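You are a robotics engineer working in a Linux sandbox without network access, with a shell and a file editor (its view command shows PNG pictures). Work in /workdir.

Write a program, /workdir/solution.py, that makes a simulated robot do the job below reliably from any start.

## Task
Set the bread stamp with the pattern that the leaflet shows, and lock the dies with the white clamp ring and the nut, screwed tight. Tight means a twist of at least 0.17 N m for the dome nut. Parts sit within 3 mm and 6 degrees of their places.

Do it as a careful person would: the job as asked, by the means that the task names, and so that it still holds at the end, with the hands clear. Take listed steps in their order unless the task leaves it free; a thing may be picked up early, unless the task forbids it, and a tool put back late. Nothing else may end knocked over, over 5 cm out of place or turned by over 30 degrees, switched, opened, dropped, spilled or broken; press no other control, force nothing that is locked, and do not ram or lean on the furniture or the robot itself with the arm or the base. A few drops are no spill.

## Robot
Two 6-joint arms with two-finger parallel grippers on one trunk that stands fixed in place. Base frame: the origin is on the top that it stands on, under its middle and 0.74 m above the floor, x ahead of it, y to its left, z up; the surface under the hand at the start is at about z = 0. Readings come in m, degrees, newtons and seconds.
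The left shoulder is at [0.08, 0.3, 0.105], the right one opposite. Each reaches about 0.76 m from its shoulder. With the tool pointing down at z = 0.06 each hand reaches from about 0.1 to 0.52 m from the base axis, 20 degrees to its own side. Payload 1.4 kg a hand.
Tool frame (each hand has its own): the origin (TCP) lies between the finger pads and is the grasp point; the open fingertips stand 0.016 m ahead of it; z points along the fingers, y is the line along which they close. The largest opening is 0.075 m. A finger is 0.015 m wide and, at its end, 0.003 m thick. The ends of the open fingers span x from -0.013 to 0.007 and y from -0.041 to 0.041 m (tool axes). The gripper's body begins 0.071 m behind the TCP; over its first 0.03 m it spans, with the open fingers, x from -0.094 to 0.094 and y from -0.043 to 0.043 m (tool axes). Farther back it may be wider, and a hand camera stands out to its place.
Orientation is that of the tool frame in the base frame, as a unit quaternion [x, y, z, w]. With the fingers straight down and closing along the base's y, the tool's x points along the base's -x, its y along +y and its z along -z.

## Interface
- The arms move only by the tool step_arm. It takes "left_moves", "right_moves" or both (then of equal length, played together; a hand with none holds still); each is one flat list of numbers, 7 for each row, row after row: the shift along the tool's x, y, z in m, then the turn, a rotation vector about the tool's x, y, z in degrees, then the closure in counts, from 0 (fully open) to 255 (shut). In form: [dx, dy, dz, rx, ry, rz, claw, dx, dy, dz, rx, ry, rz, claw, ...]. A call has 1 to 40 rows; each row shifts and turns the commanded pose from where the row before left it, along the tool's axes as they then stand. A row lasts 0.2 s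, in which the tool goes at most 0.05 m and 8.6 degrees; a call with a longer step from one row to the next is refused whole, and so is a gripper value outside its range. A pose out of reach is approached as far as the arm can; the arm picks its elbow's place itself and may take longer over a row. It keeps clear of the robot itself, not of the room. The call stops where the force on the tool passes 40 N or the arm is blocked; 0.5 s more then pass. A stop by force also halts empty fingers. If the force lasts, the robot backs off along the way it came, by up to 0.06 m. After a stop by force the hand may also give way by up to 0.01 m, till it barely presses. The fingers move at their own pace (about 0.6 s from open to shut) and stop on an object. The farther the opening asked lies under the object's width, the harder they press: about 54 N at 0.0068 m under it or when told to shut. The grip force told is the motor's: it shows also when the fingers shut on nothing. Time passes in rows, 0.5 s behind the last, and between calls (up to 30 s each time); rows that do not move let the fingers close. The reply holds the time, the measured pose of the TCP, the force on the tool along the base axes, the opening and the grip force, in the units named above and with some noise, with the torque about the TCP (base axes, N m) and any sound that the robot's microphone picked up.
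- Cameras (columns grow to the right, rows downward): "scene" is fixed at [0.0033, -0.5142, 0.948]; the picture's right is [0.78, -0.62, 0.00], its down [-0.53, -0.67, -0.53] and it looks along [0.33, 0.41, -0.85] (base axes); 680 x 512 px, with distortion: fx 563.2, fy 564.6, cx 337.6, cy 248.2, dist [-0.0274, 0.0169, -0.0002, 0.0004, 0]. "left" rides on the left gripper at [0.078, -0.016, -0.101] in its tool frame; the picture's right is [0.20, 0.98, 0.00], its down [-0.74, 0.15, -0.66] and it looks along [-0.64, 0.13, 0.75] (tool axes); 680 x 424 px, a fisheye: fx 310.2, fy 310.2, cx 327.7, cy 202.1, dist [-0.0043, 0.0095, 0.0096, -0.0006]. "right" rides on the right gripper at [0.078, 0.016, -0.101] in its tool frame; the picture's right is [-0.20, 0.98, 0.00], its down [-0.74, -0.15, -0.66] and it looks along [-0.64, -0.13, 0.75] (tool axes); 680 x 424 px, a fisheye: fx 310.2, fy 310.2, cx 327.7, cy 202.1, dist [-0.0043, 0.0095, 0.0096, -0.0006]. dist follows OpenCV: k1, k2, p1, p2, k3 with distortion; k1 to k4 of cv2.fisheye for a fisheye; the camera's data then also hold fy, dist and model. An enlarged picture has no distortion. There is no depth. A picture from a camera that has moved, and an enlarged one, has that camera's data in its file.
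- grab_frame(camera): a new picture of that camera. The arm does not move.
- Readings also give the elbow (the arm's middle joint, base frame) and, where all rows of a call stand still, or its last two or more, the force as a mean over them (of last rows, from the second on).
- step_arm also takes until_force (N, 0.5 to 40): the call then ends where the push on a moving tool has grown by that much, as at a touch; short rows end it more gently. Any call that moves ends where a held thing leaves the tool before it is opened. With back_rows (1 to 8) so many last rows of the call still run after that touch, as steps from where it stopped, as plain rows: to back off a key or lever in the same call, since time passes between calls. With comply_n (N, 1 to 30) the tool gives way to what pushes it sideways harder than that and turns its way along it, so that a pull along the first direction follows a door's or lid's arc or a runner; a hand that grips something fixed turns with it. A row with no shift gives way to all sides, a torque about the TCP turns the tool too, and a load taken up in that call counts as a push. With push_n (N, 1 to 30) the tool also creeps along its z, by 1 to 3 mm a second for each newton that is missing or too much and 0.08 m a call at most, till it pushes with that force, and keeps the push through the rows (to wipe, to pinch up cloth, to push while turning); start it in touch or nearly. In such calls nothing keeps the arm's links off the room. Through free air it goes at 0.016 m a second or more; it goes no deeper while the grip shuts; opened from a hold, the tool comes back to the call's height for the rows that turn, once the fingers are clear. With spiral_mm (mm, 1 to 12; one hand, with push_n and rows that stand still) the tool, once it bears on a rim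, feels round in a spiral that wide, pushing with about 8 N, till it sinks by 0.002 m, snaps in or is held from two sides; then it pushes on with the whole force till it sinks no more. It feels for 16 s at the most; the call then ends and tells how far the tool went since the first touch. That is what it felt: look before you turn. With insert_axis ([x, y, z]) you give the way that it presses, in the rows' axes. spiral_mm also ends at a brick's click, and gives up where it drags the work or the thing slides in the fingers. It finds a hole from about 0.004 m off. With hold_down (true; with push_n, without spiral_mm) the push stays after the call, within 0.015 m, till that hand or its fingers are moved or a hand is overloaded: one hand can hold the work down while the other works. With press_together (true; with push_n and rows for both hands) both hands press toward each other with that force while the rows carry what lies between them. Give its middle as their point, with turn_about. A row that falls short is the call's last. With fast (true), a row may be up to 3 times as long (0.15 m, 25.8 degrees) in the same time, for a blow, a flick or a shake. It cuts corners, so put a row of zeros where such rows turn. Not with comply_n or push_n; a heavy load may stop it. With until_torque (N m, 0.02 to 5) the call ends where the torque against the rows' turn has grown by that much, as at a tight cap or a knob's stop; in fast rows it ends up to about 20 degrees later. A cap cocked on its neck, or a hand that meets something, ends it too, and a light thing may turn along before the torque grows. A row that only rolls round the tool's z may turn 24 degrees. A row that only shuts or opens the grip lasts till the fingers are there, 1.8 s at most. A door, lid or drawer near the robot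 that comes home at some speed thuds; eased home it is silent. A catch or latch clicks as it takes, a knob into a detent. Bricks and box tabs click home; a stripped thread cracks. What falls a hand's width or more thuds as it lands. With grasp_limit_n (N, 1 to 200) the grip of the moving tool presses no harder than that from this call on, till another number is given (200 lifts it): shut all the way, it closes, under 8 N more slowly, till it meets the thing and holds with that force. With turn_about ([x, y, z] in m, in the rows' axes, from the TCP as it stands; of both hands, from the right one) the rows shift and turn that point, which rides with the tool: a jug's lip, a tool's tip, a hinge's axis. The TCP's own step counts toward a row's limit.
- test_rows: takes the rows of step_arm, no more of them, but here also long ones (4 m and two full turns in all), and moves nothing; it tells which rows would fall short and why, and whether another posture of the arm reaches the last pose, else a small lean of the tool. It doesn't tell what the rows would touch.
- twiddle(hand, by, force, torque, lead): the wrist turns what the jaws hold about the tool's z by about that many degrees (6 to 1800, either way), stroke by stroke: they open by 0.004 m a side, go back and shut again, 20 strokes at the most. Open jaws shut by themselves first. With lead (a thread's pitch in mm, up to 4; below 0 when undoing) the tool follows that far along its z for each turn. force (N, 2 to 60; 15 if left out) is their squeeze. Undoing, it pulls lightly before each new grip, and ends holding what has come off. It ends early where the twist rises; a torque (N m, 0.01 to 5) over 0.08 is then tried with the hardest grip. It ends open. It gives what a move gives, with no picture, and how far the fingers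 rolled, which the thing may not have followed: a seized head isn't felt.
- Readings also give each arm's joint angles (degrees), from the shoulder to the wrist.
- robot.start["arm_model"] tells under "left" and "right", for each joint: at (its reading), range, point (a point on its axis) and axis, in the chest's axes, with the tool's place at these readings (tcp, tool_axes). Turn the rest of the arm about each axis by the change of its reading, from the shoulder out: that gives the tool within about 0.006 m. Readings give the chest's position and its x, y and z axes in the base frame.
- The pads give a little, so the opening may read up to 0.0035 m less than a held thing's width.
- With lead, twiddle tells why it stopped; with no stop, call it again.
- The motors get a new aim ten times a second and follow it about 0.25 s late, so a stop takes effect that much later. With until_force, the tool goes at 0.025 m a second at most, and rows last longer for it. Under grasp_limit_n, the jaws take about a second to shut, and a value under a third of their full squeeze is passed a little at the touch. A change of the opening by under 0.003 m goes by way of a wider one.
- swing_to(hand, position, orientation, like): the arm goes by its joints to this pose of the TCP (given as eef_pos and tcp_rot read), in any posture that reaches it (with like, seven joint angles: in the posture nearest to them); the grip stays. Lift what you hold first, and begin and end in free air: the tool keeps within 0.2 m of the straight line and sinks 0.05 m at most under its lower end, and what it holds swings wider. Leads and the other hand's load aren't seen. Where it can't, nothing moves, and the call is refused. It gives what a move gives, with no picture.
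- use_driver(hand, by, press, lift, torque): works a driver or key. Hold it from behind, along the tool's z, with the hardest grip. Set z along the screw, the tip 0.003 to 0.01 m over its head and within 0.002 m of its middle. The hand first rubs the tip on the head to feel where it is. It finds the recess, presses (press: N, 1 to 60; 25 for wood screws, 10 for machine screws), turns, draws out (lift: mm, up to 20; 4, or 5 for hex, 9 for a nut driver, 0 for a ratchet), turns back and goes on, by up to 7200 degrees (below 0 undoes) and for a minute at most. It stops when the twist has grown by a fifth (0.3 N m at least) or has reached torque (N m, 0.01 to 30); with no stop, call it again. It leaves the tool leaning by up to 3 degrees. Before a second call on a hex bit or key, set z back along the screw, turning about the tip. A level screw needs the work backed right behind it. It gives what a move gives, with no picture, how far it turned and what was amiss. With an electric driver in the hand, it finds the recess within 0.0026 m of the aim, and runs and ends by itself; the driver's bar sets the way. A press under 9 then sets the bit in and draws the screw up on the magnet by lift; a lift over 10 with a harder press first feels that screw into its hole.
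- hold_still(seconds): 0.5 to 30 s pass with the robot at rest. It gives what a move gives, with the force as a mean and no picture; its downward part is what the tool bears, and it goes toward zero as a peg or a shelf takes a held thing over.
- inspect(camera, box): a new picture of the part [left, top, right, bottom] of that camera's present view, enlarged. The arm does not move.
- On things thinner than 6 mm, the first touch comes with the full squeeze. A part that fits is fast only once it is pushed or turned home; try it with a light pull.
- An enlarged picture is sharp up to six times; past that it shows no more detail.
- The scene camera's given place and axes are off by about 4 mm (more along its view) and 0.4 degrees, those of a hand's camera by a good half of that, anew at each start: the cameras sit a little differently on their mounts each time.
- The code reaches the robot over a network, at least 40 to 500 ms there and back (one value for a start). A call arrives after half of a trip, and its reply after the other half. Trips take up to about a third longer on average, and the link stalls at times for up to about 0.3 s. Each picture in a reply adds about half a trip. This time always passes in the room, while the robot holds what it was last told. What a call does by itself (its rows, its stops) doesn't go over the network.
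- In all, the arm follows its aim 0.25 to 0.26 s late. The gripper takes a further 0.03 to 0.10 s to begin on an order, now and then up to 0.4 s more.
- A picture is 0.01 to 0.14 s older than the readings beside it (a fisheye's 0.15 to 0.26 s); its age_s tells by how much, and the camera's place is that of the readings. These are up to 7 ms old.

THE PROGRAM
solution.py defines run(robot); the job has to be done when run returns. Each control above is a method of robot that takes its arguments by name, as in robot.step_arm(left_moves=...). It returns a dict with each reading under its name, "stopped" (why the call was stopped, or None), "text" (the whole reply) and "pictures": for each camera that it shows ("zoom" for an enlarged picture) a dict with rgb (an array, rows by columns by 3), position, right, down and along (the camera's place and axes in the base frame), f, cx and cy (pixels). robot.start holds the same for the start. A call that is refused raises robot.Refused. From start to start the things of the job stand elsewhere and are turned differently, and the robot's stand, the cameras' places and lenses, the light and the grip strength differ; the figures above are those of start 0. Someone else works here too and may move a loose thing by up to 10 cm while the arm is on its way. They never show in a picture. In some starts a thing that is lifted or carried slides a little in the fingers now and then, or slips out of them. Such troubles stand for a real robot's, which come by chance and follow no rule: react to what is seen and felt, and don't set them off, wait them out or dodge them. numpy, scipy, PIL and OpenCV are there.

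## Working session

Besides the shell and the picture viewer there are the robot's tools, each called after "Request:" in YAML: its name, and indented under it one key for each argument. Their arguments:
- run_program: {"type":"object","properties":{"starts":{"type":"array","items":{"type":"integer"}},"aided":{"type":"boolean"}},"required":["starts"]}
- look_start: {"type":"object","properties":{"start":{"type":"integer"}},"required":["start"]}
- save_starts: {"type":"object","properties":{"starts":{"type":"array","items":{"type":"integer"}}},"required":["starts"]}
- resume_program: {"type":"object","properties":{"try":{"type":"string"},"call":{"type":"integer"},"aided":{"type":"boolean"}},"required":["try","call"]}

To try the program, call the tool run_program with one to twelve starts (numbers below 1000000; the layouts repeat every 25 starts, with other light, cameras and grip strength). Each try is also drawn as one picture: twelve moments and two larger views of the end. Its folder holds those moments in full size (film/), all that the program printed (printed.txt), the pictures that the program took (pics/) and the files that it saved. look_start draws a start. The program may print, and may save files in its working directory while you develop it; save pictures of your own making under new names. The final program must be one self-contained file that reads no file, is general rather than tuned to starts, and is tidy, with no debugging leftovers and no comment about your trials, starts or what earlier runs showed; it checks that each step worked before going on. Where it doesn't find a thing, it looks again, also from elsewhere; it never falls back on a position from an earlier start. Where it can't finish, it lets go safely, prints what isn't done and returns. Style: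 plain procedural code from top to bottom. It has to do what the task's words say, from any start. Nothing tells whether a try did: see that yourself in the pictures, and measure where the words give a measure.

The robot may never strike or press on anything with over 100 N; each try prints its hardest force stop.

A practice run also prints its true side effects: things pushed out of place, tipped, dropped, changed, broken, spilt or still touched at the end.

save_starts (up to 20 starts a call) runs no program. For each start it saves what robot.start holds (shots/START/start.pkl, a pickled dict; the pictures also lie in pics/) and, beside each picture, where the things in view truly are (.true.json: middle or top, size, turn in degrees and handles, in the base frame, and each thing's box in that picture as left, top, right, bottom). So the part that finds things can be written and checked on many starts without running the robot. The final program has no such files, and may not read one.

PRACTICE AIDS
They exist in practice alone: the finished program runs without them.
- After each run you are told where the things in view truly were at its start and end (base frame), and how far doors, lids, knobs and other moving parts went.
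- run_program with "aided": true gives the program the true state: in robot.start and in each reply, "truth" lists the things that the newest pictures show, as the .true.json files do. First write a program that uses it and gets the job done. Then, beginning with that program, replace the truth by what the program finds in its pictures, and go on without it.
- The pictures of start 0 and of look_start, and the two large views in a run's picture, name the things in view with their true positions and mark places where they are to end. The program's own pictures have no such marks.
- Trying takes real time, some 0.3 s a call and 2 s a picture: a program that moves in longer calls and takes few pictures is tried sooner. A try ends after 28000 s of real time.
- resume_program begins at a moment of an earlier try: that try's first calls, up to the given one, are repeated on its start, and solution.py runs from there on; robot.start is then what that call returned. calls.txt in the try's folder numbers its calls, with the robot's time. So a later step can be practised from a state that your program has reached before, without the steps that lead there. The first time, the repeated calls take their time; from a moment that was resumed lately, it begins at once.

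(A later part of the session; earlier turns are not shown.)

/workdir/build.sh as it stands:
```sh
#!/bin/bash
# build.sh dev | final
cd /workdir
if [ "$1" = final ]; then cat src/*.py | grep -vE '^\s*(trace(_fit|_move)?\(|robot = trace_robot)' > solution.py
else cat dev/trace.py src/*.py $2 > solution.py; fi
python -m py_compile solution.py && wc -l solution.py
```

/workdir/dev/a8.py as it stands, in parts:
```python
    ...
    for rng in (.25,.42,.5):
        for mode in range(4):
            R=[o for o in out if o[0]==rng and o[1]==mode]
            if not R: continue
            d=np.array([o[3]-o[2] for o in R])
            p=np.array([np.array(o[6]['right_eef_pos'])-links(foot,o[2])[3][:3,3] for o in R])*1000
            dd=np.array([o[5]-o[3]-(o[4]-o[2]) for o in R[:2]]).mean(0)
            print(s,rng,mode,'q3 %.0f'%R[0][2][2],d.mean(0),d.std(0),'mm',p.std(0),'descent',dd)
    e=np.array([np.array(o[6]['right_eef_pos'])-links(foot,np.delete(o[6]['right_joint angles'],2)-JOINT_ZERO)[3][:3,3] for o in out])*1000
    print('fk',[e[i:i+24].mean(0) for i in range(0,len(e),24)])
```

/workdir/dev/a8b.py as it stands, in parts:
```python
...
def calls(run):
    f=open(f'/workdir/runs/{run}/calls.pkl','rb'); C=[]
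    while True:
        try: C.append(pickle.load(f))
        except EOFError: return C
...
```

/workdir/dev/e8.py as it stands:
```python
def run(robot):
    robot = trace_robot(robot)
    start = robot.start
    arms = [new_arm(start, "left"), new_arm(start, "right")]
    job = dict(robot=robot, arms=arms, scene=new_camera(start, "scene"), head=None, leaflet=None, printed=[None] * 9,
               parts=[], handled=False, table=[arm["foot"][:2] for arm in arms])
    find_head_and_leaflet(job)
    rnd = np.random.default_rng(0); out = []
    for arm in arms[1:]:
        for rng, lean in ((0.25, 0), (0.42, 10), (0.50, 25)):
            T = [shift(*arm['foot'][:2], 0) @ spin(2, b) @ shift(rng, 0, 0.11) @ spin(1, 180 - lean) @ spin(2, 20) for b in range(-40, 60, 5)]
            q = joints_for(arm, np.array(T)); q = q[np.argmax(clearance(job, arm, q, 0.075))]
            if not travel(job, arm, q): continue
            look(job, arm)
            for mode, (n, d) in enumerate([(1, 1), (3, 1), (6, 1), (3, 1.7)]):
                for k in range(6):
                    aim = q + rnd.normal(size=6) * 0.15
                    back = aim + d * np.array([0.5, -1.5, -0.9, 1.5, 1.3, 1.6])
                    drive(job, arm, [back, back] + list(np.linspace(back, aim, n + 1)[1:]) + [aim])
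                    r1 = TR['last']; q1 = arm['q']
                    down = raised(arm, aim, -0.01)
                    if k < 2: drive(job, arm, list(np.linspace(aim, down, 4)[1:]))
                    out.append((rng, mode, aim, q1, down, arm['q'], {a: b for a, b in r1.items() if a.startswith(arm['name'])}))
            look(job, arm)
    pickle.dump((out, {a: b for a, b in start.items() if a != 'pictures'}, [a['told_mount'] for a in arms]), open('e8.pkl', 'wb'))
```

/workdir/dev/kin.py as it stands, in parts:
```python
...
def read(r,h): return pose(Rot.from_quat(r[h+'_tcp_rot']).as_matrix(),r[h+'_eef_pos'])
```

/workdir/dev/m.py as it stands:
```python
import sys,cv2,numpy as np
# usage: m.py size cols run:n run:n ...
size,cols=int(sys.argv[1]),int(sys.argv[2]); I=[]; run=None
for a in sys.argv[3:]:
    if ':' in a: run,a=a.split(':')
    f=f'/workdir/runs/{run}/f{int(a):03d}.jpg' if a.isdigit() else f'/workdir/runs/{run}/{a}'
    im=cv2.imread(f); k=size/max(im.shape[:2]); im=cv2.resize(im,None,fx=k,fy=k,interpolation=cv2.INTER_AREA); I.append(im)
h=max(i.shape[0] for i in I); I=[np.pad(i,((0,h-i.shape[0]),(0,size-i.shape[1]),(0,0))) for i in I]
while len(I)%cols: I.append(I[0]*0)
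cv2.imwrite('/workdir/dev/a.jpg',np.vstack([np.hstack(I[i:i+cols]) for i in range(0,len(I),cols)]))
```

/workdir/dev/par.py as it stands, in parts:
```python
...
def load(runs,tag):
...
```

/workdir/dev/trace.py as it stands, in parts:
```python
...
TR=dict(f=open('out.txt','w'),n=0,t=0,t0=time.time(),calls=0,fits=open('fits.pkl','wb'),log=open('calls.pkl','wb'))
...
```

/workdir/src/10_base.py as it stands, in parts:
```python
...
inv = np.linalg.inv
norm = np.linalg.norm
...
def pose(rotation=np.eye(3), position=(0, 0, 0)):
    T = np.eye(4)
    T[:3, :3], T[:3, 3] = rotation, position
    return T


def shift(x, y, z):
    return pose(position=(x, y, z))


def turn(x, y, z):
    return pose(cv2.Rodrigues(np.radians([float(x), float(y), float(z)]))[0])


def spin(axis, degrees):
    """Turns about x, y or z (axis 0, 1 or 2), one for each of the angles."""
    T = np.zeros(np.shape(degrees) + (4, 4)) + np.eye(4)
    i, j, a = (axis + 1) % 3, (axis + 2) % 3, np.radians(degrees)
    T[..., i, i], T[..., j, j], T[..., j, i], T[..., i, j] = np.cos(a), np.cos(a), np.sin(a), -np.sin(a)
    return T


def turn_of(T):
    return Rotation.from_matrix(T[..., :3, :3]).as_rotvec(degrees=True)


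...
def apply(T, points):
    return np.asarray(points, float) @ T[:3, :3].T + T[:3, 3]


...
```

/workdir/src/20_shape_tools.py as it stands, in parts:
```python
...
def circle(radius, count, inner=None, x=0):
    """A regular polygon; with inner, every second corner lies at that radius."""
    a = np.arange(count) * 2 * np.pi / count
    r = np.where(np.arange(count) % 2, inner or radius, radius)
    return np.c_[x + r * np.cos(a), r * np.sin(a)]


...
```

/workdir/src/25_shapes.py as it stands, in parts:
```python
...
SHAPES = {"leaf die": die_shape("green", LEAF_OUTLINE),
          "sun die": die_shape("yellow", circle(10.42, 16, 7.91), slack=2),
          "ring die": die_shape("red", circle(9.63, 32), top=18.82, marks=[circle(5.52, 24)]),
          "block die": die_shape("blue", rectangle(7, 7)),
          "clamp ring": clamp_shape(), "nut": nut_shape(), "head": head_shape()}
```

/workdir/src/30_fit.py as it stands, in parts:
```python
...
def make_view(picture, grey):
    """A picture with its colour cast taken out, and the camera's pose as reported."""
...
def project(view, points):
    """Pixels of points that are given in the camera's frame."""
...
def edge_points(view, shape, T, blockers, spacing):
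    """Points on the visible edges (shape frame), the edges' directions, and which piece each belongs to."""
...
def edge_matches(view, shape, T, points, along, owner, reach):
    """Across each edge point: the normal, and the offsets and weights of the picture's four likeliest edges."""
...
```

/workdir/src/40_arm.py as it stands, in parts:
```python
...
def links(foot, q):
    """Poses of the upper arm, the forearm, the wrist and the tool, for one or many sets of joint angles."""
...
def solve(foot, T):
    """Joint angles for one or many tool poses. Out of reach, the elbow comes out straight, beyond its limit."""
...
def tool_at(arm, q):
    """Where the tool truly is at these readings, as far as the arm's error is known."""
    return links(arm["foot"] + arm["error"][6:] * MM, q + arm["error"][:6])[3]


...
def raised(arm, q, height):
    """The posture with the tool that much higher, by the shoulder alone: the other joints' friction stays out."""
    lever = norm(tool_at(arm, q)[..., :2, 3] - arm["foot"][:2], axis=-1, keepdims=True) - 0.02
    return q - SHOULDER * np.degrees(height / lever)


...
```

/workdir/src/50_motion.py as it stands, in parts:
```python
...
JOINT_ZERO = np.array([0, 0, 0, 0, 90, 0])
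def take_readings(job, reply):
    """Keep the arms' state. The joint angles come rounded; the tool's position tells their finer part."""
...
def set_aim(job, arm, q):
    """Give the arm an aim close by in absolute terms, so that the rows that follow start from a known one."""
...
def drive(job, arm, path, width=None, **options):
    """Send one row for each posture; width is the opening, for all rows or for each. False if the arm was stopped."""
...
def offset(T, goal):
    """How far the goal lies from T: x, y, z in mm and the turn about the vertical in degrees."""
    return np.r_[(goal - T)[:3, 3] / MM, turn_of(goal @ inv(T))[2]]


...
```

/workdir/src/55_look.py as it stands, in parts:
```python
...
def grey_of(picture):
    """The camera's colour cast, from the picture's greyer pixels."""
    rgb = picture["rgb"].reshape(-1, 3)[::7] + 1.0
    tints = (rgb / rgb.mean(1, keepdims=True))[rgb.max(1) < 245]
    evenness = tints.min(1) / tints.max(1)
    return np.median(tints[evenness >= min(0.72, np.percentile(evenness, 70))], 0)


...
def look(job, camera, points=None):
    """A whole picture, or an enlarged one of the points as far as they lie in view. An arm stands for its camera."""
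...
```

```bash
cd /workdir/dev && cat > a8c.py <<'E'
from a8b import *
for s in (104,105,107):
    out,start,mounts=pickle.load(open(f'/workdir/runs/014_start{s}/e8.pkl','rb'))
    print(s,mounts[1][:3,3]*1000,turn_of(mounts[1]),mounts[0][:3,3]*1000,turn_of(mounts[0]))
    for n,k,kw,r,p in calls(f'014_start{s}'):
        if 'right' in p:
            P=p['right']; V=pose(Rotation.from_matrix(np.array([P['right'],P['down'],P['along']]).T).as_matrix(),P['position'])
            T=V@inv(mounts[1]); q=np.delete(last['right_joint angles'],2)-JOINT_ZERO
            print(n,solve(foot,T)-q,(T[:3,3]-last['right_eef_pos'])@T[:3,:3]*1000)
            keys=r,P
        elif 'right_eef_pos' in r: last=r
print(keys)
E
python a8c.py
```

```text
104 [  77.54   15.99 -101.13] [-29.5  -36.17  96.91] [  78.3   -16.73 -100.4 ] [-34.35 -27.91  74.64]
11 [ 0.21  0.04 -0.04  0.04  0.06  0.14] [0.01 0.91 0.02]
44 [ 0.13 -0.02 -0.05  0.11  0.02  0.11] [ 0.36  0.74 -0.13]
47 [ 0.04  0.05 -0.02  0.07  0.09  0.1 ] [ 0.2   0.49 -0.03]
80 [ 0.11  0.1  -0.08  0.05  0.01  0.08] [0.16 0.85 0.1 ]
83 [ 0.16  0.03 -0.13  0.03  0.08  0.07] [0.23 0.65 0.07]
116 [ 0.09  0.13 -0.31  0.16  0.11  0.01] [-0.23  0.55  0.14]
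105 [  78.69   15.93 -100.84] [-29.46 -36.28  96.91] [  78.4   -16.03 -100.17] [-34.33 -28.01  74.68]
13 [ 0.02  0.13 -0.17  0.08  0.03 -0.07] [-0.74  0.15 -0.17]
46 [-0.09  0.06 -0.18  0.02 -0.06 -0.1 ] [-0.61 -0.23 -0.26]
49 [-0.02  0.19 -0.53  0.29  0.02 -0.06] [-0.95  0.24 -0.23]
82 [-0.04  0.21 -0.4   0.22  0.   -0.09] [-0.75 -0.15 -0.06]
85 [-0.01  0.22 -0.51  0.16 -0.01 -0.02] [-1.22  0.06  0.05]
118 [-0.08  0.23 -0.43  0.08  0.03 -0.15] [-1.61  0.03 -0.43]
107 [  78.32   16.28 -100.9 ] [-29.5  -36.17  96.91] [  77.72  -15.88 -100.77] [-34.34 -27.87  74.71]
13 [-0.02  0.02  0.03  0.07 -0.02 -0.13] [ 0.05 -0.27 -0.06]
46 [-0.01 -0.06  0.01  0.04  0.03 -0.04] [ 0.12 -0.17  0.04]
49 [-0.05 -0.05 -0.05  0.02  0.06 -0.07] [ 0.   -0.43 -0.16]
82 [-0.02  0.04 -0.1   0.03  0.04 -0.07] [ 0.07 -0.29 -0.12]
85 [ 0.02  0.1  -0.15  0.1   0.04 -0.07] [-0.2  -0.25  0.14]
118 [ 0.01  0.06 -0.23  0.16  0.07 -0.09] [-0.23 -0.05 -0.11]
({'stopped': None, 'text': 'taken', 'taken': ''}, {'position': array([ 0.39, -0.52,  0.18]), 'right': array([0.92, 0.33, 0.21]), 'down': array([-0.02, -0.5 ,  0.87]), 'along': array([ 0.39, -0.8 , -0.45]), 'f': 310.2, 'cx': 327.7, 'cy': 202.1, 'fy': 310.2, 'dist': array([-0.  ,  0.01,  0.01, -0.  ]), 'model': 'fisheye', 'age_s': 0.166, 'call': 118})
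```

```bash
cd /workdir
ls runs/013_start104/pics | grep scene | head; python dev/m.py 800 2 013_start104:pics/$(ls runs/013_start104/pics | grep 'scene.*png' | sed -n 4p) 013_start102:pics/$(ls runs/013_start102/pics | grep 'scene.*png' | sed -n 4p)
```

```text
000_scene.json
000_scene.png
001_scene.json
001_scene.png
008_scene.json
008_scene.png
040_scene.json
040_scene.png
322_scene.json
322_scene.png
```

View /workdir/dev/a.jpg

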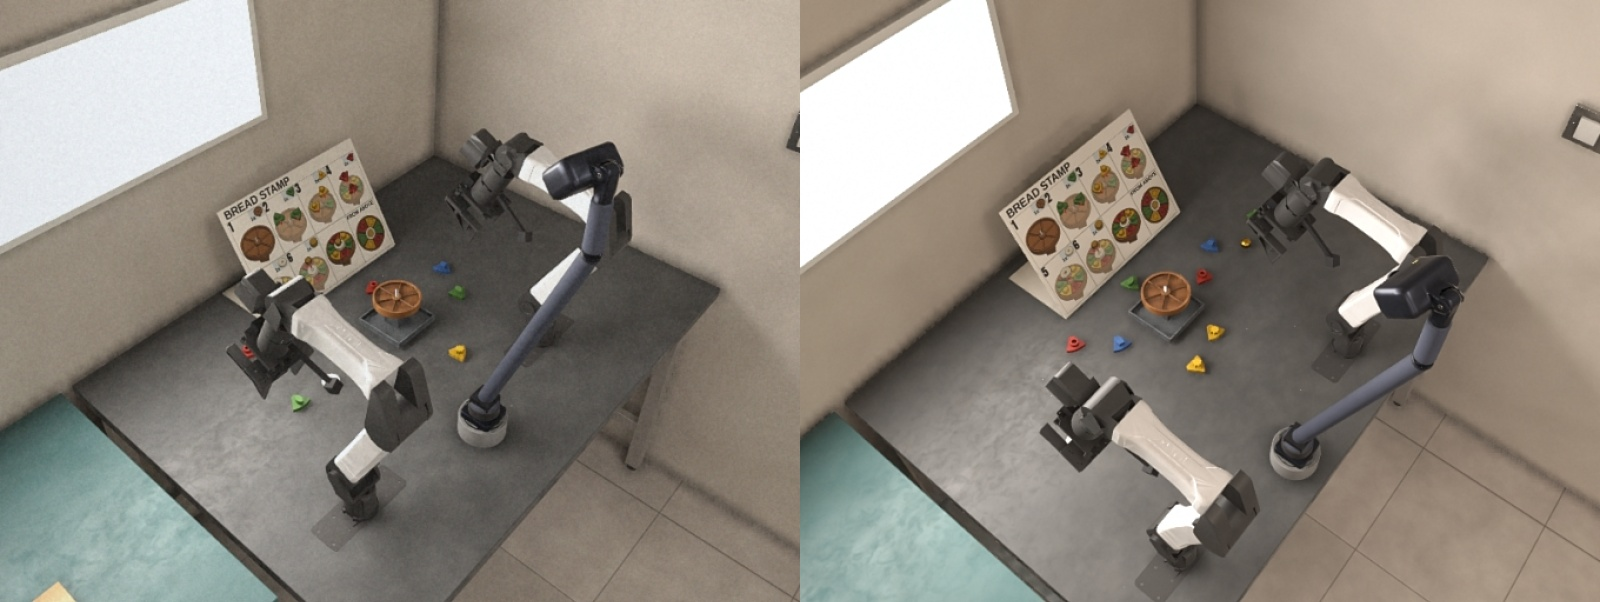

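```bash
cd /workdir/dev && cat > a9.py <<'E'
from lib import *
np.set_printoptions(precision=2,suppress=True,linewidth=200)
foot=np.array([.06,-.3,.105]); K=np.array([.1,.3,.2,.45,.41,.5]); SAG=np.array([0,0,.3,-.05,0,0])
rnd=np.random.default_rng(0)
def move(arm,aim):
    T=links(foot,aim)[3]@shift(*rnd.normal(size=3)*.00045)@turn(*rnd.normal(size=3)*.11)
    t=solve(foot,T)+SAG; q=np.clip(arm['q'],t-K,t+K); arm['q']=q+.08*(t-q); arm['aim']=aim
def trial(kind,rng,lean,tol=.6):
    T=shift(*foot[:2],0)@shift(rng,0,.11)@spin(1,180-lean)@spin(2,20)
    q0=solve(foot,T); arm=dict(foot=foot,error=np.zeros(9),q=q0+rnd.normal(size=6)*3); move(arm,q0)
    P=shift(0,0,.026); goal=shift(*rnd.normal(size=3)*.001)@T@P
    last=np.sign(arm['aim']-arm['q']+SAG)
    for n in range(12):
        here=tool_at(arm,arm['q'])@P; off=offset(here,goal)
        if max(norm(off[:2]),abs(off[2])/2,abs(off[3])/2)<tol*(1+n/16): break
        want=here.copy(); want[:3,:3]=(spin(2,off[3])@here)[:3,:3]; want[:3,3]=goal[:3,3]
        c=solve(foot,want@inv(P))-arm['q']
        if kind[0]=='int': aim=arm['aim']+kind[1]*c
        if kind[0]=='intc':
            aim=arm['aim']+kind[1]*c
            aim[3:5]=arm['q'][3:5]
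        if kind[0]=='lead':
            lead=arm['aim']-arm['q']
            lead=np.where((lead*c<0)&kind[2],0,lead)
            aim=arm['q']+lead+kind[1]*c
        move(arm,aim)
    before=offset(tool_at(arm,arm['q'])@P,goal)
    aim=arm['aim'].copy()
    if kind[-1]=='relax': aim[[0,3,4,5]]=arm['q'][[0,3,4,5]]
    if kind[-1]=='relax3': aim=arm['q']-SAG
    move(arm,aim); move(arm,aim)
    return n,norm(before[:2]),norm(offset(tool_at(arm,arm['q'])@P,goal)[:2])
M=np.array([1,0,0,1,1,1],bool)
for rng,lean in((.3,0),(.5,25),(.68,55)):
  for kind in [('int',.7),('int',1),('int',1,'relax'),('int',1,'relax3'),('intc',1,'relax'),('lead',1,M,'relax'),('lead',.7,M,'relax')]:
    R=np.array([trial(kind,rng,lean) for _ in range(200)])
    print(rng,kind[:2],kind[-1],'steps %.1f/%d'%(R[:,0].mean(),np.percentile(R[:,0],95)),'before',np.percentile(R[:,1],[50,95]),'after',np.percentile(R[:,2],[50,95]))
E
python a9.py
```

```text
0.3 ('int', 0.7) 0.7 steps 3.4/7 before [0.47 0.73] after [0.77 1.72]
0.3 ('int', 1) 1 steps 3.9/8 before [0.49 0.8 ] after [0.77 1.8 ]
0.3 ('int', 1) relax steps 3.4/7 before [0.51 0.74] after [0.76 2.39]
0.3 ('int', 1) relax3 steps 3.8/9 before [0.54 0.76] after [0.6  1.34]
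0.3 ('intc', 1) relax steps 4.2/9 before [0.53 0.8 ] after [0.77 2.57]
0.3 ('lead', 1) relax steps 3.5/8 before [0.44 0.7 ] after [0.69 2.08]
0.3 ('lead', 0.7) relax steps 3.0/6 before [0.46 0.71] after [0.66 2.08]
0.5 ('int', 0.7) 0.7 steps 5.9/11 before [0.56 2.  ] after [1.05 2.52]
0.5 ('int', 1) 1 steps 8.3/11 before [1.35 3.43] after [1.67 3.11]
0.5 ('int', 1) relax steps 8.2/11 before [1.18 3.37] after [2.18 5.62]
0.5 ('int', 1) relax3 steps 8.7/11 before [1.85 3.29] after [1.77 4.23]
0.5 ('intc', 1) relax steps 10.1/11 before [126.17 176.36] after [131.04 176.6 ]
0.5 ('lead', 1) relax steps 5.9/11 before [0.5  1.14] after [1.38 3.61]
0.5 ('lead', 0.7) relax steps 5.0/11 before [0.49 0.84] after [1.27 3.54]
0.68 ('int', 0.7) 0.7 steps 10.7/11 before [408.02 869.96] after [407.39 866.48]
0.68 ('int', 1) 1 steps 10.8/11 before [ 450.06 1142.66] after [ 450.67 1141.46]
0.68 ('int', 1) relax steps 10.9/11 before [ 350.16 1092.87] after [ 457.92 1174.13]
0.68 ('int', 1) relax3 steps 10.8/11 before [ 322.7  1158.48] after [ 322.69 1158.74]
0.68 ('intc', 1) relax steps 11.0/11 before [ 74.8  122.72] after [ 75.96 122.89]
0.68 ('lead', 1) relax steps 10.1/11 before [ 329.74 1043.19] after [207.54 934.29]
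0.68 ('lead', 0.7) relax steps 9.8/11 before [ 103.45 1038.14] after [  95.37 1036.75]
```

```bash
cd /workdir/dev && cat > a9.py <<'E'
from lib import *
np.set_printoptions(precision=2,suppress=True,linewidth=200)
foot=np.array([.06,-.3,.105]); K=np.array([.1,.3,.2,.45,.41,.5]); SAG=np.array([0,0,.3,-.05,0,0])
rnd=np.random.default_rng(0)
def move(arm,aim):
    T=links(foot,aim)[3]@shift(*rnd.normal(size=3)*.00045)@turn(*rnd.normal(size=3)*.11)
    t=solve(foot,T)+SAG; q=np.clip(arm['q'],t-K,t+K); arm['q']=q+.08*(t-q); arm['aim']=aim
def trial(kind,rng,lean,z,tol=.6):
    free,gain,comp,relax=kind
    T=shift(*foot[:2],0)@shift(rng,0,z)@spin(1,180-lean)@spin(2,20*(lean<50))
    q0=solve(foot,T); arm=dict(foot=foot,error=np.zeros(9),q=q0+rnd.normal(size=6)*3); move(arm,q0)
    P=shift(0,0,.026); goal=shift(*rnd.normal(size=3)*.001)@T@P
    for n in range(12):
        here=tool_at(arm,arm['q'])@P; off=offset(here,goal)
        if max(norm(off[:2]),abs(off[2])/2,abs(off[3])/2)<tol*(1+n/16): break
        effect=np.array([offset(here,tool_at(arm,arm['q']+.1*np.eye(6)[j])@P)/.1 for j in free]).T
        c=np.zeros(6); c[free]=np.linalg.solve(effect.T@effect+.3*np.eye(len(free)),effect.T@off)
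        size=np.zeros(6); size[free]=abs(c[free])*norm(effect*[[1],[1],[.5],[.5]],axis=0)
        way=np.sign(c)*(size>.5*tol); lead=arm['aim']-arm['q']
        lead=np.where(way,way*np.maximum(way*lead,comp*K) if comp>-1 else lead,lead*np.where([1,0,0,1,1,1],relax,1))
        move(arm,arm['q']+lead+gain*c*abs(way))
    before=offset(tool_at(arm,arm['q'])@P,goal)
    aim=arm['aim'].copy(); aim[[0,3,4,5]]=(arm['q']+relax*(aim-arm['q']))[[0,3,4,5]]
    move(arm,aim); move(arm,aim)
    return n,norm(before[:2]),norm(offset(tool_at(arm,arm['q'])@P,goal)[:2]),q0[2]
for kind in [(f,g,c,r) for f in ([1,3,4,5],[0,1,3,5]) for g,c in((.7,-1),(.7,.5),(.7,.8),(1,.6)) for r in(1,.4)]:
    print(kind,end=' ')
    for rng,lean,z in((.3,0,.11),(.5,25,.11),(.68,55,.02)):
        R=np.array([trial(kind,rng,lean,z) for _ in range(150)])
        print('| %.1f/%d'%(R[:,0].mean(),np.percentile(R[:,0],95)),'%.2f'%np.percentile(R[:,1],95),np.percentile(R[:,2],[50,95]),end=' ')
    print()
print(R[0,3])
D=[]
for s in (104,105,107):
    out=pickle.load(open(f'/workdir/runs/014_start{s}/e8.pkl','rb'))[0]
    for i,o in enumerate(out):
        if i%6<2:
            q=o[5].copy(); q[1]=o[3][1]; a,b=links(foot,o[3])[3]@shift(0,0,.026),links(foot,q)[3]@shift(0,0,.026)
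            D.append((spin(2,-q[0])[:3,:3]@(b-a)[:3,3])*1000)
print(np.mean(D,0),np.std(D,0))
E
python a9.py
```

```text
([1, 3, 4, 5], 0.7, -1, 1) | 3.0/7 0.75 [0.76 1.64] | 3.9/8 0.81 [0.86 2.47] | 4.5/9 0.81 [0.94 2.86] 
([1, 3, 4, 5], 0.7, -1, 0.4) | 3.0/7 0.75 [0.63 1.67] | 3.6/8 0.73 [0.9 2.5] | 3.9/8 0.76 [0.95 2.76] 
([1, 3, 4, 5], 0.7, 0.5, 1) | 2.5/5 0.68 [0.75 1.83] | 2.6/5 0.68 [1.16 2.93] | 3.7/8 0.70 [0.95 3.16] 
([1, 3, 4, 5], 0.7, 0.5, 0.4) | 2.3/4 0.66 [0.6  1.42] | 3.1/7 0.67 [0.79 2.89] | 3.6/8 0.69 [1.11 2.74] 
([1, 3, 4, 5], 0.7, 0.8, 1) | 2.3/4 0.66 [0.8  2.15] | 2.8/6 0.70 [0.98 3.02] | 3.4/7 0.71 [0.96 3.11] 
([1, 3, 4, 5], 0.7, 0.8, 0.4) | 2.2/4 0.62 [0.47 1.6 ] | 3.0/7 0.67 [0.82 2.59] | 3.3/7 0.68 [0.93 2.73] 
([1, 3, 4, 5], 1, 0.6, 1) | 2.3/5 0.67 [0.8 1.8] | 3.0/7 0.71 [0.97 2.34] | 3.6/7 0.69 [1.   2.63] 
([1, 3, 4, 5], 1, 0.6, 0.4) | 2.0/4 0.65 [0.59 1.45] | 2.6/5 0.71 [0.87 2.7 ] | 3.1/6 0.65 [0.92 2.68] 
([0, 1, 3, 5], 0.7, -1, 1) | 3.4/7 0.79 [0.7  1.51] | 4.1/9 0.78 [1.1  2.51] | 5.0/11 0.79 [0.97 2.68] 
([0, 1, 3, 5], 0.7, -1, 0.4) | 3.0/6 0.72 [0.54 1.43] | 3.9/8 0.80 [0.83 2.33] | 4.7/10 0.78 [0.99 2.52] 
([0, 1, 3, 5], 0.7, 0.5, 1) | 2.7/5 0.70 [0.77 1.99] | 3.1/7 0.70 [1.16 2.97] | 3.3/7 0.73 [1.2  3.49] 
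([0, 1, 3, 5], 0.7, 0.5, 0.4) | 2.5/5 0.67 [0.58 1.59] | 3.1/7 0.71 [0.83 2.63] | 3.7/8 0.68 [1.01 2.83] 
([0, 1, 3, 5], 0.7, 0.8, 1) | 2.2/4 0.66 [0.78 1.92] | 2.9/6 0.69 [1.1  2.95] | 3.8/9 0.72 [1.18 3.11] 
([0, 1, 3, 5], 0.7, 0.8, 0.4) | 2.2/4 0.64 [0.58 1.88] | 3.2/7 0.73 [0.74 2.68] | 3.5/8 0.72 [0.92 3.02] 
([0, 1, 3, 5], 1, 0.6, 1) | 2.2/4 0.66 [0.85 2.16] | 3.6/8 0.73 [1.1  2.83] | 3.5/7 0.74 [1.2  2.92] 
([0, 1, 3, 5], 1, 0.6, 0.4) | 2.3/5 0.69 [0.67 1.93] | 3.4/8 0.78 [0.85 2.89] | 3.3/7 0.69 [0.83 2.71] 
45.629113455265035
[ 0.43  0.16 -0.3 ] [0.99 0.47 1.49]
```

```bash
cd /workdir && python - <<'E'
s=open('dev/e8.py').read()
a=s.index("            look(job, arm)\n"); b=s.index("    pickle.dump")
s=s[:a]+'''            for mode in range(4):
                for k in range(6):
                    aim = q + rnd.normal(size=6) * 0.15
                    back = aim + (1 if mode != 1 else -1) * np.array([0.5, -1.5, -0.9, 1.5, 1.3, 1.6])
                    set_aim(job, arm, back); t0 = TR['t']
                    set_aim(job, arm, aim)
                    r1 = TR['last']; q1 = arm['q']; t1 = TR['t']
                    down = raised(arm, aim, -0.01)
                    if mode < 2: set_aim(job, arm, down)
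                    if mode == 2: down = aim; take_readings(job, robot.hold_still(seconds=1.5))
                    if mode == 3: down = aim; drive(job, arm, [aim] * (1 if k < 3 else 15))
                    out.append((rng, mode, aim, q1, down, arm['q'], dict({a: b for a, b in r1.items() if a.startswith(arm['name'])}, dt=t1 - t0, text=r1['text'])))
'''+s[b:]
s=s.replace("((0.25, 0), (0.42, 10), (0.50, 25))","((0.3, 0), (0.50, 25))").replace("0, 0.11)","0, 0.125)")
open('dev/e9.py','w').write(s)
E
./build.sh dev dev/e9.py
```

```text
1672 solution.py
```

Request:
run_program:
  starts: [104,105]

```text
start 104: the program ran to its end; ended at 174 s after 156 calls; force stops 0; side effects: none; picture: runs/015_start104/film.png
truly, at the start (base frame, m): ring die middle [0.519, 0.177, 0.01], turned 36.0 degrees; leaf die middle [0.332, 0.204, 0.01], turned 175.0 degrees; sun die middle [0.168, -0.132, 0.01], turned -144.0 degrees; sun die middle [0.239, 0.004, 0.01], turned 0.0 degrees; leaf die middle [0.288, -0.289, 0.01], turned -19.0 degrees; ring die middle [0.458, -0.163, 0.01], turned -94.0 degrees; clamp ring middle [0.32, 0.118, 0.005], turned -38.0 degrees; dome nut middle [0.413, -0.5, 0.01], turned -4.0 degrees; block die middle [0.381, -0.342, 0.01], turned 110.0 degrees; stamp head middle [0.34, -0.12, 0.054], turned -90.0 degrees; stamp leaflet middle [0.629, -0.12, 0.133], turned -90.0 degrees; block die middle [0.367, 0.014, 0.01], turned 160.0 degrees
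truly, at the end (base frame, m): ring die middle [0.519, 0.177, 0.01], turned 36.0 degrees; leaf die middle [0.332, 0.204, 0.01], turned 175.0 degrees; sun die middle [0.168, -0.132, 0.01], turned -144.0 degrees; leaf die middle [0.288, -0.289, 0.01], turned -19.0 degrees; ring die middle [0.458, -0.163, 0.01], turned -94.0 degrees; clamp ring middle [0.32, 0.118, 0.005], turned -38.0 degrees; dome nut middle [0.413, -0.5, 0.01], turned -4.0 degrees; block die middle [0.381, -0.342, 0.01], turned 110.0 degrees; block die middle [0.367, 0.014, 0.01], turned 160.0 degrees

start 105: the program ran to its end; ended at 181 s after 158 calls; force stops 0; side effects: none; picture: runs/015_start105/film.png
truly, at the start (base frame, m): ring die middle [0.368, 0.287, 0.01], turned 130.0 degrees; leaf die middle [0.446, 0.136, 0.01], turned 176.0 degrees; sun die middle [0.342, -0.165, 0.01], turned -151.0 degrees; sun die middle [0.222, -0.099, 0.01], turned 151.0 degrees; leaf die middle [0.457, -0.309, 0.01], turned 55.0 degrees; ring die middle [0.41, -0.14, 0.01], turned -112.0 degrees; clamp ring middle [0.312, -0.011, 0.005], turned 140.0 degrees; dome nut middle [0.762, -0.339, 0.01], turned 103.0 degrees; stamp head middle [0.467, -0.057, 0.054], turned -45.0 degrees; block die middle [0.391, 0.057, 0.01], turned -155.0 degrees; block die middle [0.652, -0.185, 0.01], turned 155.0 degrees; stamp leaflet middle [0.663, 0.129, 0.133], turned -46.0 degrees
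truly, at the end (base frame, m): ring die middle [0.368, 0.287, 0.01], turned 130.0 degrees; leaf die middle [0.446, 0.136, 0.01], turned 176.0 degrees; sun die middle [0.342, -0.165, 0.01], turned -151.0 degrees; sun die middle [0.222, -0.099, 0.01], turned 151.0 degrees; leaf die middle [0.457, -0.309, 0.01], turned 55.0 degrees; ring die middle [0.41, -0.14, 0.01], turned -112.0 degrees; clamp ring middle [0.312, -0.011, 0.005], turned 140.0 degrees; dome nut middle [0.762, -0.339, 0.01], turned 103.0 degrees; block die middle [0.391, 0.057, 0.01], turned -155.0 degrees; stamp head middle [0.467, -0.057, 0.054], turned -45.0 degrees
```

```bash
cd /workdir/dev && cat > a8.py <<'E'
from lib import *
np.set_printoptions(precision=2,suppress=True,linewidth=200)
for s in (104,105):
    out,start,mounts=pickle.load(open(f'/workdir/runs/015_start{s}/e8.pkl','rb'))
    foot=np.array([.06,-.3,.105])
    for rng in (.3,.5):
        for mode in range(4):
            R=[o for o in out if o[0]==rng and o[1]==mode]
            if not R: continue
            d=np.array([o[3]-o[2] for o in R])
            p=np.array([np.array(o[6]['right_eef_pos'])-links(foot,o[2])[3][:3,3] for o in R])*1000
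            dd=np.array([o[5]-o[3]-(o[4]-o[2]) for o in R])
            print(s,rng,mode,'%.1f'%R[0][6]['dt'],d.mean(0),d.std(0),'mm',p.std(0),'then',dd.mean(0),dd.std(0))
        print(dd[:,4:].T)
E
python a8.py
```

```text
104 0.3 0 0.9 [ 0.11 -0.22 -0.1   0.64  0.55  0.73] [0.03 0.16 0.17 0.15 0.09 0.06] mm [0.21 0.16 0.31] then [-0.08 -0.14  0.19 -0.34 -0.3  -0.23] [0.04 0.28 0.29 0.24 0.06 0.08]
104 0.3 1 0.9 [-0.11  0.28  0.14 -0.54 -0.48 -0.67] [0.03 0.08 0.11 0.04 0.04 0.12] mm [0.35 0.23 0.25] then [ 0.04 -0.45 -0.2   0.35  0.1   0.16] [0.07 0.04 0.06 0.05 0.12 0.11]
104 0.3 2 0.9 [ 0.14 -0.25 -0.14  0.6   0.61  0.79] [0.08 0.15 0.16 0.11 0.12 0.07] mm [0.32 0.2  0.15] then [ 0.03  0.08  0.08 -0.22 -0.05 -0.1 ] [0.06 0.19 0.14 0.11 0.09 0.14]
104 0.3 3 0.9 [ 0.03 -0.21 -0.19  0.69  0.48  0.77] [0.06 0.16 0.19 0.14 0.09 0.04] mm [0.25 0.21 0.25] then [ 0.02  0.03  0.09 -0.25 -0.1  -0.08] [0.03 0.04 0.06 0.05 0.08 0.04]
[[-0.08 -0.22  0.01 -0.18 -0.   -0.11]
 [-0.1  -0.1  -0.   -0.1  -0.1  -0.1 ]]
104 0.5 0 0.9 [ 0.13 -0.37  0.    0.73  0.56  0.61] [0.08 0.29 0.57 0.33 0.12 0.12] mm [0.46 0.6  0.31] then [-0.09  0.02  0.15 -0.32 -0.3  -0.2 ] [0.08 0.34 0.66 0.29 0.15 0.14]
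104 0.5 1 0.9 [-0.09  0.46 -0.03 -0.6  -0.48 -0.68] [0.04 0.09 0.19 0.1  0.11 0.1 ] mm [0.32 0.29 0.16] then [ 0.06 -0.97  0.39  0.21  0.19  0.17] [0.06 0.21 0.35 0.13 0.12 0.14]
104 0.5 2 0.9 [ 0.09 -0.29 -0.05  0.79  0.52  0.68] [0.06 0.27 0.46 0.3  0.12 0.08] mm [0.41 0.37 0.38] then [-0.02  0.11 -0.02 -0.27 -0.13 -0.12] [0.04 0.25 0.37 0.14 0.17 0.13]
104 0.5 3 0.9 [ 0.04 -0.2  -0.17  0.87  0.43  0.62] [0.07 0.18 0.32 0.22 0.12 0.09] mm [0.27 0.39 0.66] then [ 0.    0.03  0.05 -0.2  -0.12 -0.12] [0.04 0.08 0.08 0.11 0.13 0.09]
[[-0.1  -0.09 -0.1  -0.02 -0.39  0.  ]
 [-0.1  -0.1  -0.1   0.   -0.3  -0.1 ]]
105 0.3 0 1.0 [ 0.05 -0.26 -0.08  0.45  0.48  0.62] [0.06 0.09 0.06 0.06 0.07 0.09] mm [0.21 0.2  0.23] then [-0.    0.01  0.19 -0.17 -0.13 -0.3 ] [0.04 0.07 0.06 0.05 0.03 0.08]
105 0.3 1 0.9 [-0.08  0.33  0.1  -0.52 -0.45 -0.62] [0.07 0.15 0.14 0.12 0.08 0.08] mm [0.2  0.28 0.21] then [ 0.08 -0.73  0.07  0.22  0.21  0.37] [0.07 0.24 0.19 0.08 0.06 0.09]
105 0.3 2 0.9 [ 0.12 -0.27 -0.06  0.49  0.53  0.54] [0.05 0.06 0.13 0.07 0.07 0.06] mm [0.26 0.28 0.24] then [-0.01  0.04  0.07 -0.16 -0.06 -0.15] [0.03 0.03 0.07 0.07 0.04 0.1 ]
105 0.3 3 0.9 [ 0.14 -0.28 -0.04  0.44  0.57  0.6 ] [0.09 0.09 0.11 0.08 0.11 0.07] mm [0.21 0.19 0.27] then [-0.02  0.07  0.04 -0.14 -0.04 -0.13] [0.03 0.08 0.07 0.07 0.05 0.09]
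[[-0.01 -0.1   0.01 -0.11 -0.03  0.01]
 [-0.1  -0.2  -0.1  -0.3  -0.09 -0.01]]
105 0.5 0 1.0 [ 0.11 -0.35  0.07  0.59  0.55  0.52] [0.05 0.15 0.25 0.1  0.1  0.09] mm [0.37 0.43 0.23] then [-0.04  0.03  0.06 -0.39 -0.16 -0.22] [0.03 0.33 0.55 0.22 0.08 0.07]
105 0.5 1 1.0 [-0.07  0.44  0.   -0.58 -0.45 -0.58] [0.03 0.15 0.29 0.2  0.1  0.04] mm [0.32 0.23 0.42] then [ 0.04 -0.8   0.17  0.29  0.13  0.18] [0.04 0.15 0.27 0.07 0.04 0.07]
105 0.5 2 1.0 [ 0.1  -0.45  0.18  0.56  0.54  0.53] [0.04 0.19 0.31 0.16 0.1  0.04] mm [0.33 0.48 0.17] then [-0.02  0.05  0.07 -0.27 -0.08 -0.13] [0.02 0.05 0.07 0.09 0.07 0.07]
105 0.5 3 0.9 [ 0.12 -0.19 -0.16  0.77  0.61  0.58] [0.05 0.16 0.17 0.17 0.14 0.08] mm [0.15 0.31 0.66] then [-0.04  0.03  0.2  -0.32 -0.15 -0.15] [0.05 0.11 0.26 0.18 0.12 0.08]
[[-0.39 -0.09 -0.21 -0.01 -0.09 -0.09]
 [-0.3  -0.1  -0.1  -0.1  -0.2  -0.1 ]]
```

```bash
cd /workdir
cat >> dev/lib.py <<'E'
def stream(path):
    f=open(path,'rb'); C=[]
    while True:
        try: C.append(pickle.load(f))
        except Exception: return C
def calls(run): return stream(f'/workdir/runs/{run}/calls.pkl')
_IDX={}
def fits(run):
    F=stream(f'/workdir/runs/{run}/fits.pkl')
    for f in F: f['run']=run
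    return F
def view_of(f):
    run=f['run']; d=f'/workdir/runs/{run}/pics/'
    if run not in _IDX:
        _IDX[run]=[(j[:-5],json.load(open(j))) for j in sorted(glob.glob(d+'*.json')) if 'true' not in j]
        _IDX[run,'g']={c:grey_of(dict(rgb=cv2.imread(d+f'000_{c}.png')[:,:,::-1])) for c in('scene','left','right')}
    v=f['view']
    name,j=min(_IDX[run],key=lambda e:abs(e[1]['f']-v['f'])+abs(e[1]['cx']-v['cx'])+abs(e[1]['cy']-v['cy'])+1000*norm(np.array(e[1]['position'])-v['position']))
    rgb=cv2.imread(name+'.png')[:,:,::-1]
    grey=v.get('cast',_IDX[run,'g']['scene' if v['position'][2]>.7 else 'right'])
    return dict(make_view(dict(v,rgb=rgb),grey),pose=v['pose'])
def draw(view,shape,T,blockers,text=''):
    im=view['rgb'][:,:,::-1].clip(0,255).astype(np.uint8).copy()
    P,A,O=edge_points(view,shape,T,blockers,5)
    if len(P):
        n,off,w=edge_matches(view,shape,T,P,A,O,3); t=(w/(1+(off/1.08)**2)**2).max(1)
        for u,k in zip(project(view,apply(T,P)),t): cv2.circle(im,tuple(np.round(u*16).astype(int)),20,(255,255,0) if k>.12 else (255,0,255),-1,cv2.LINE_AA,4)
    cv2.putText(im,text,(5,25),0,.8,(255,0,255),2); return im
def sheet(I,size=400,cols=4):
    I=[cv2.resize(i,None,fx=size/max(i.shape),fy=size/max(i.shape),interpolation=cv2.INTER_AREA) for i in I]
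    I=[np.pad(i,((0,size-i.shape[0]),(0,size-i.shape[1]),(0,0))) for i in I]
    while len(I)%cols: I.append(I[0]*0)
    cv2.imwrite('/workdir/dev/a.jpg',np.vstack([np.hstack(I[i:i+cols]) for i in range(0,len(I),cols)]))
E
cd dev && cat ../runs/013_start102/pics/$(ls ../runs/013_start102/pics | grep json | tail -1) | tr -d ' \n' | cut -c1-500; cat > n1.py <<'E'
from lib import *
F=[f for f in fits('013_start102') if 'nut' in f['tag']]
print([(f['n'],f['tag'],round(f['share'],2)) for f in F])
G=[F[i] for i in (1,2,4,7,-6,-2)]
sheet([draw(view_of(f),SHAPES['nut'],f['T'],f['blockers'],f['tag']+' %.2f'%f['share']) for f in G],600,3)
E
python n1.py
```

```text
{"position":[0.4354,-0.2204,0.2457],"right":[-0.9979,-0.0197,-0.0621],"down":[-0.0607,0.6259,0.7775],"along":[0.0236,0.7797,-0.6257],"f":1676.3,"cx":356.4,"cy":859.6,"age_s":0.235}
[(23, 'scan nut', np.float64(0.86)), (176, 'nut', np.float64(0.81)), (177, 'nut', np.float64(0.78)), (178, 'nut', np.float64(0.77)), (179, 'held nut', np.float64(0.94)), (180, 'held nut', np.float64(0.83)), (182, 'held nut', np.float64(0.8)), (184, 'held nut', np.float64(0.81)), (186, 'held nut', np.float64(0.82)), (188, 'held nut', np.float64(0.81)), (192, 'set nut', np.float64(0.68)), (194, 'set nut', np.float64(0.6)), (196, 'set nut', np.float64(0.53)), (198, 'set nut', np.float64(0.62)), (200, 'set nut', np.float64(0.61)), (202, 'set nut', np.float64(0.56)), (204, 'set nut', np.float64(0.55)), (206, 'set nut', np.float64(0.63)), (208, 'set nut', np.float64(0.61)), (210, 'set nut', np.float64(0.55)), (212, 'set nut', np.float64(0.63)), (214, 'set nut', np.float64(0.61)), (216, 'set nut', np.float64(0.53)), (218, 'set nut', np.float64(0.62))]
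```

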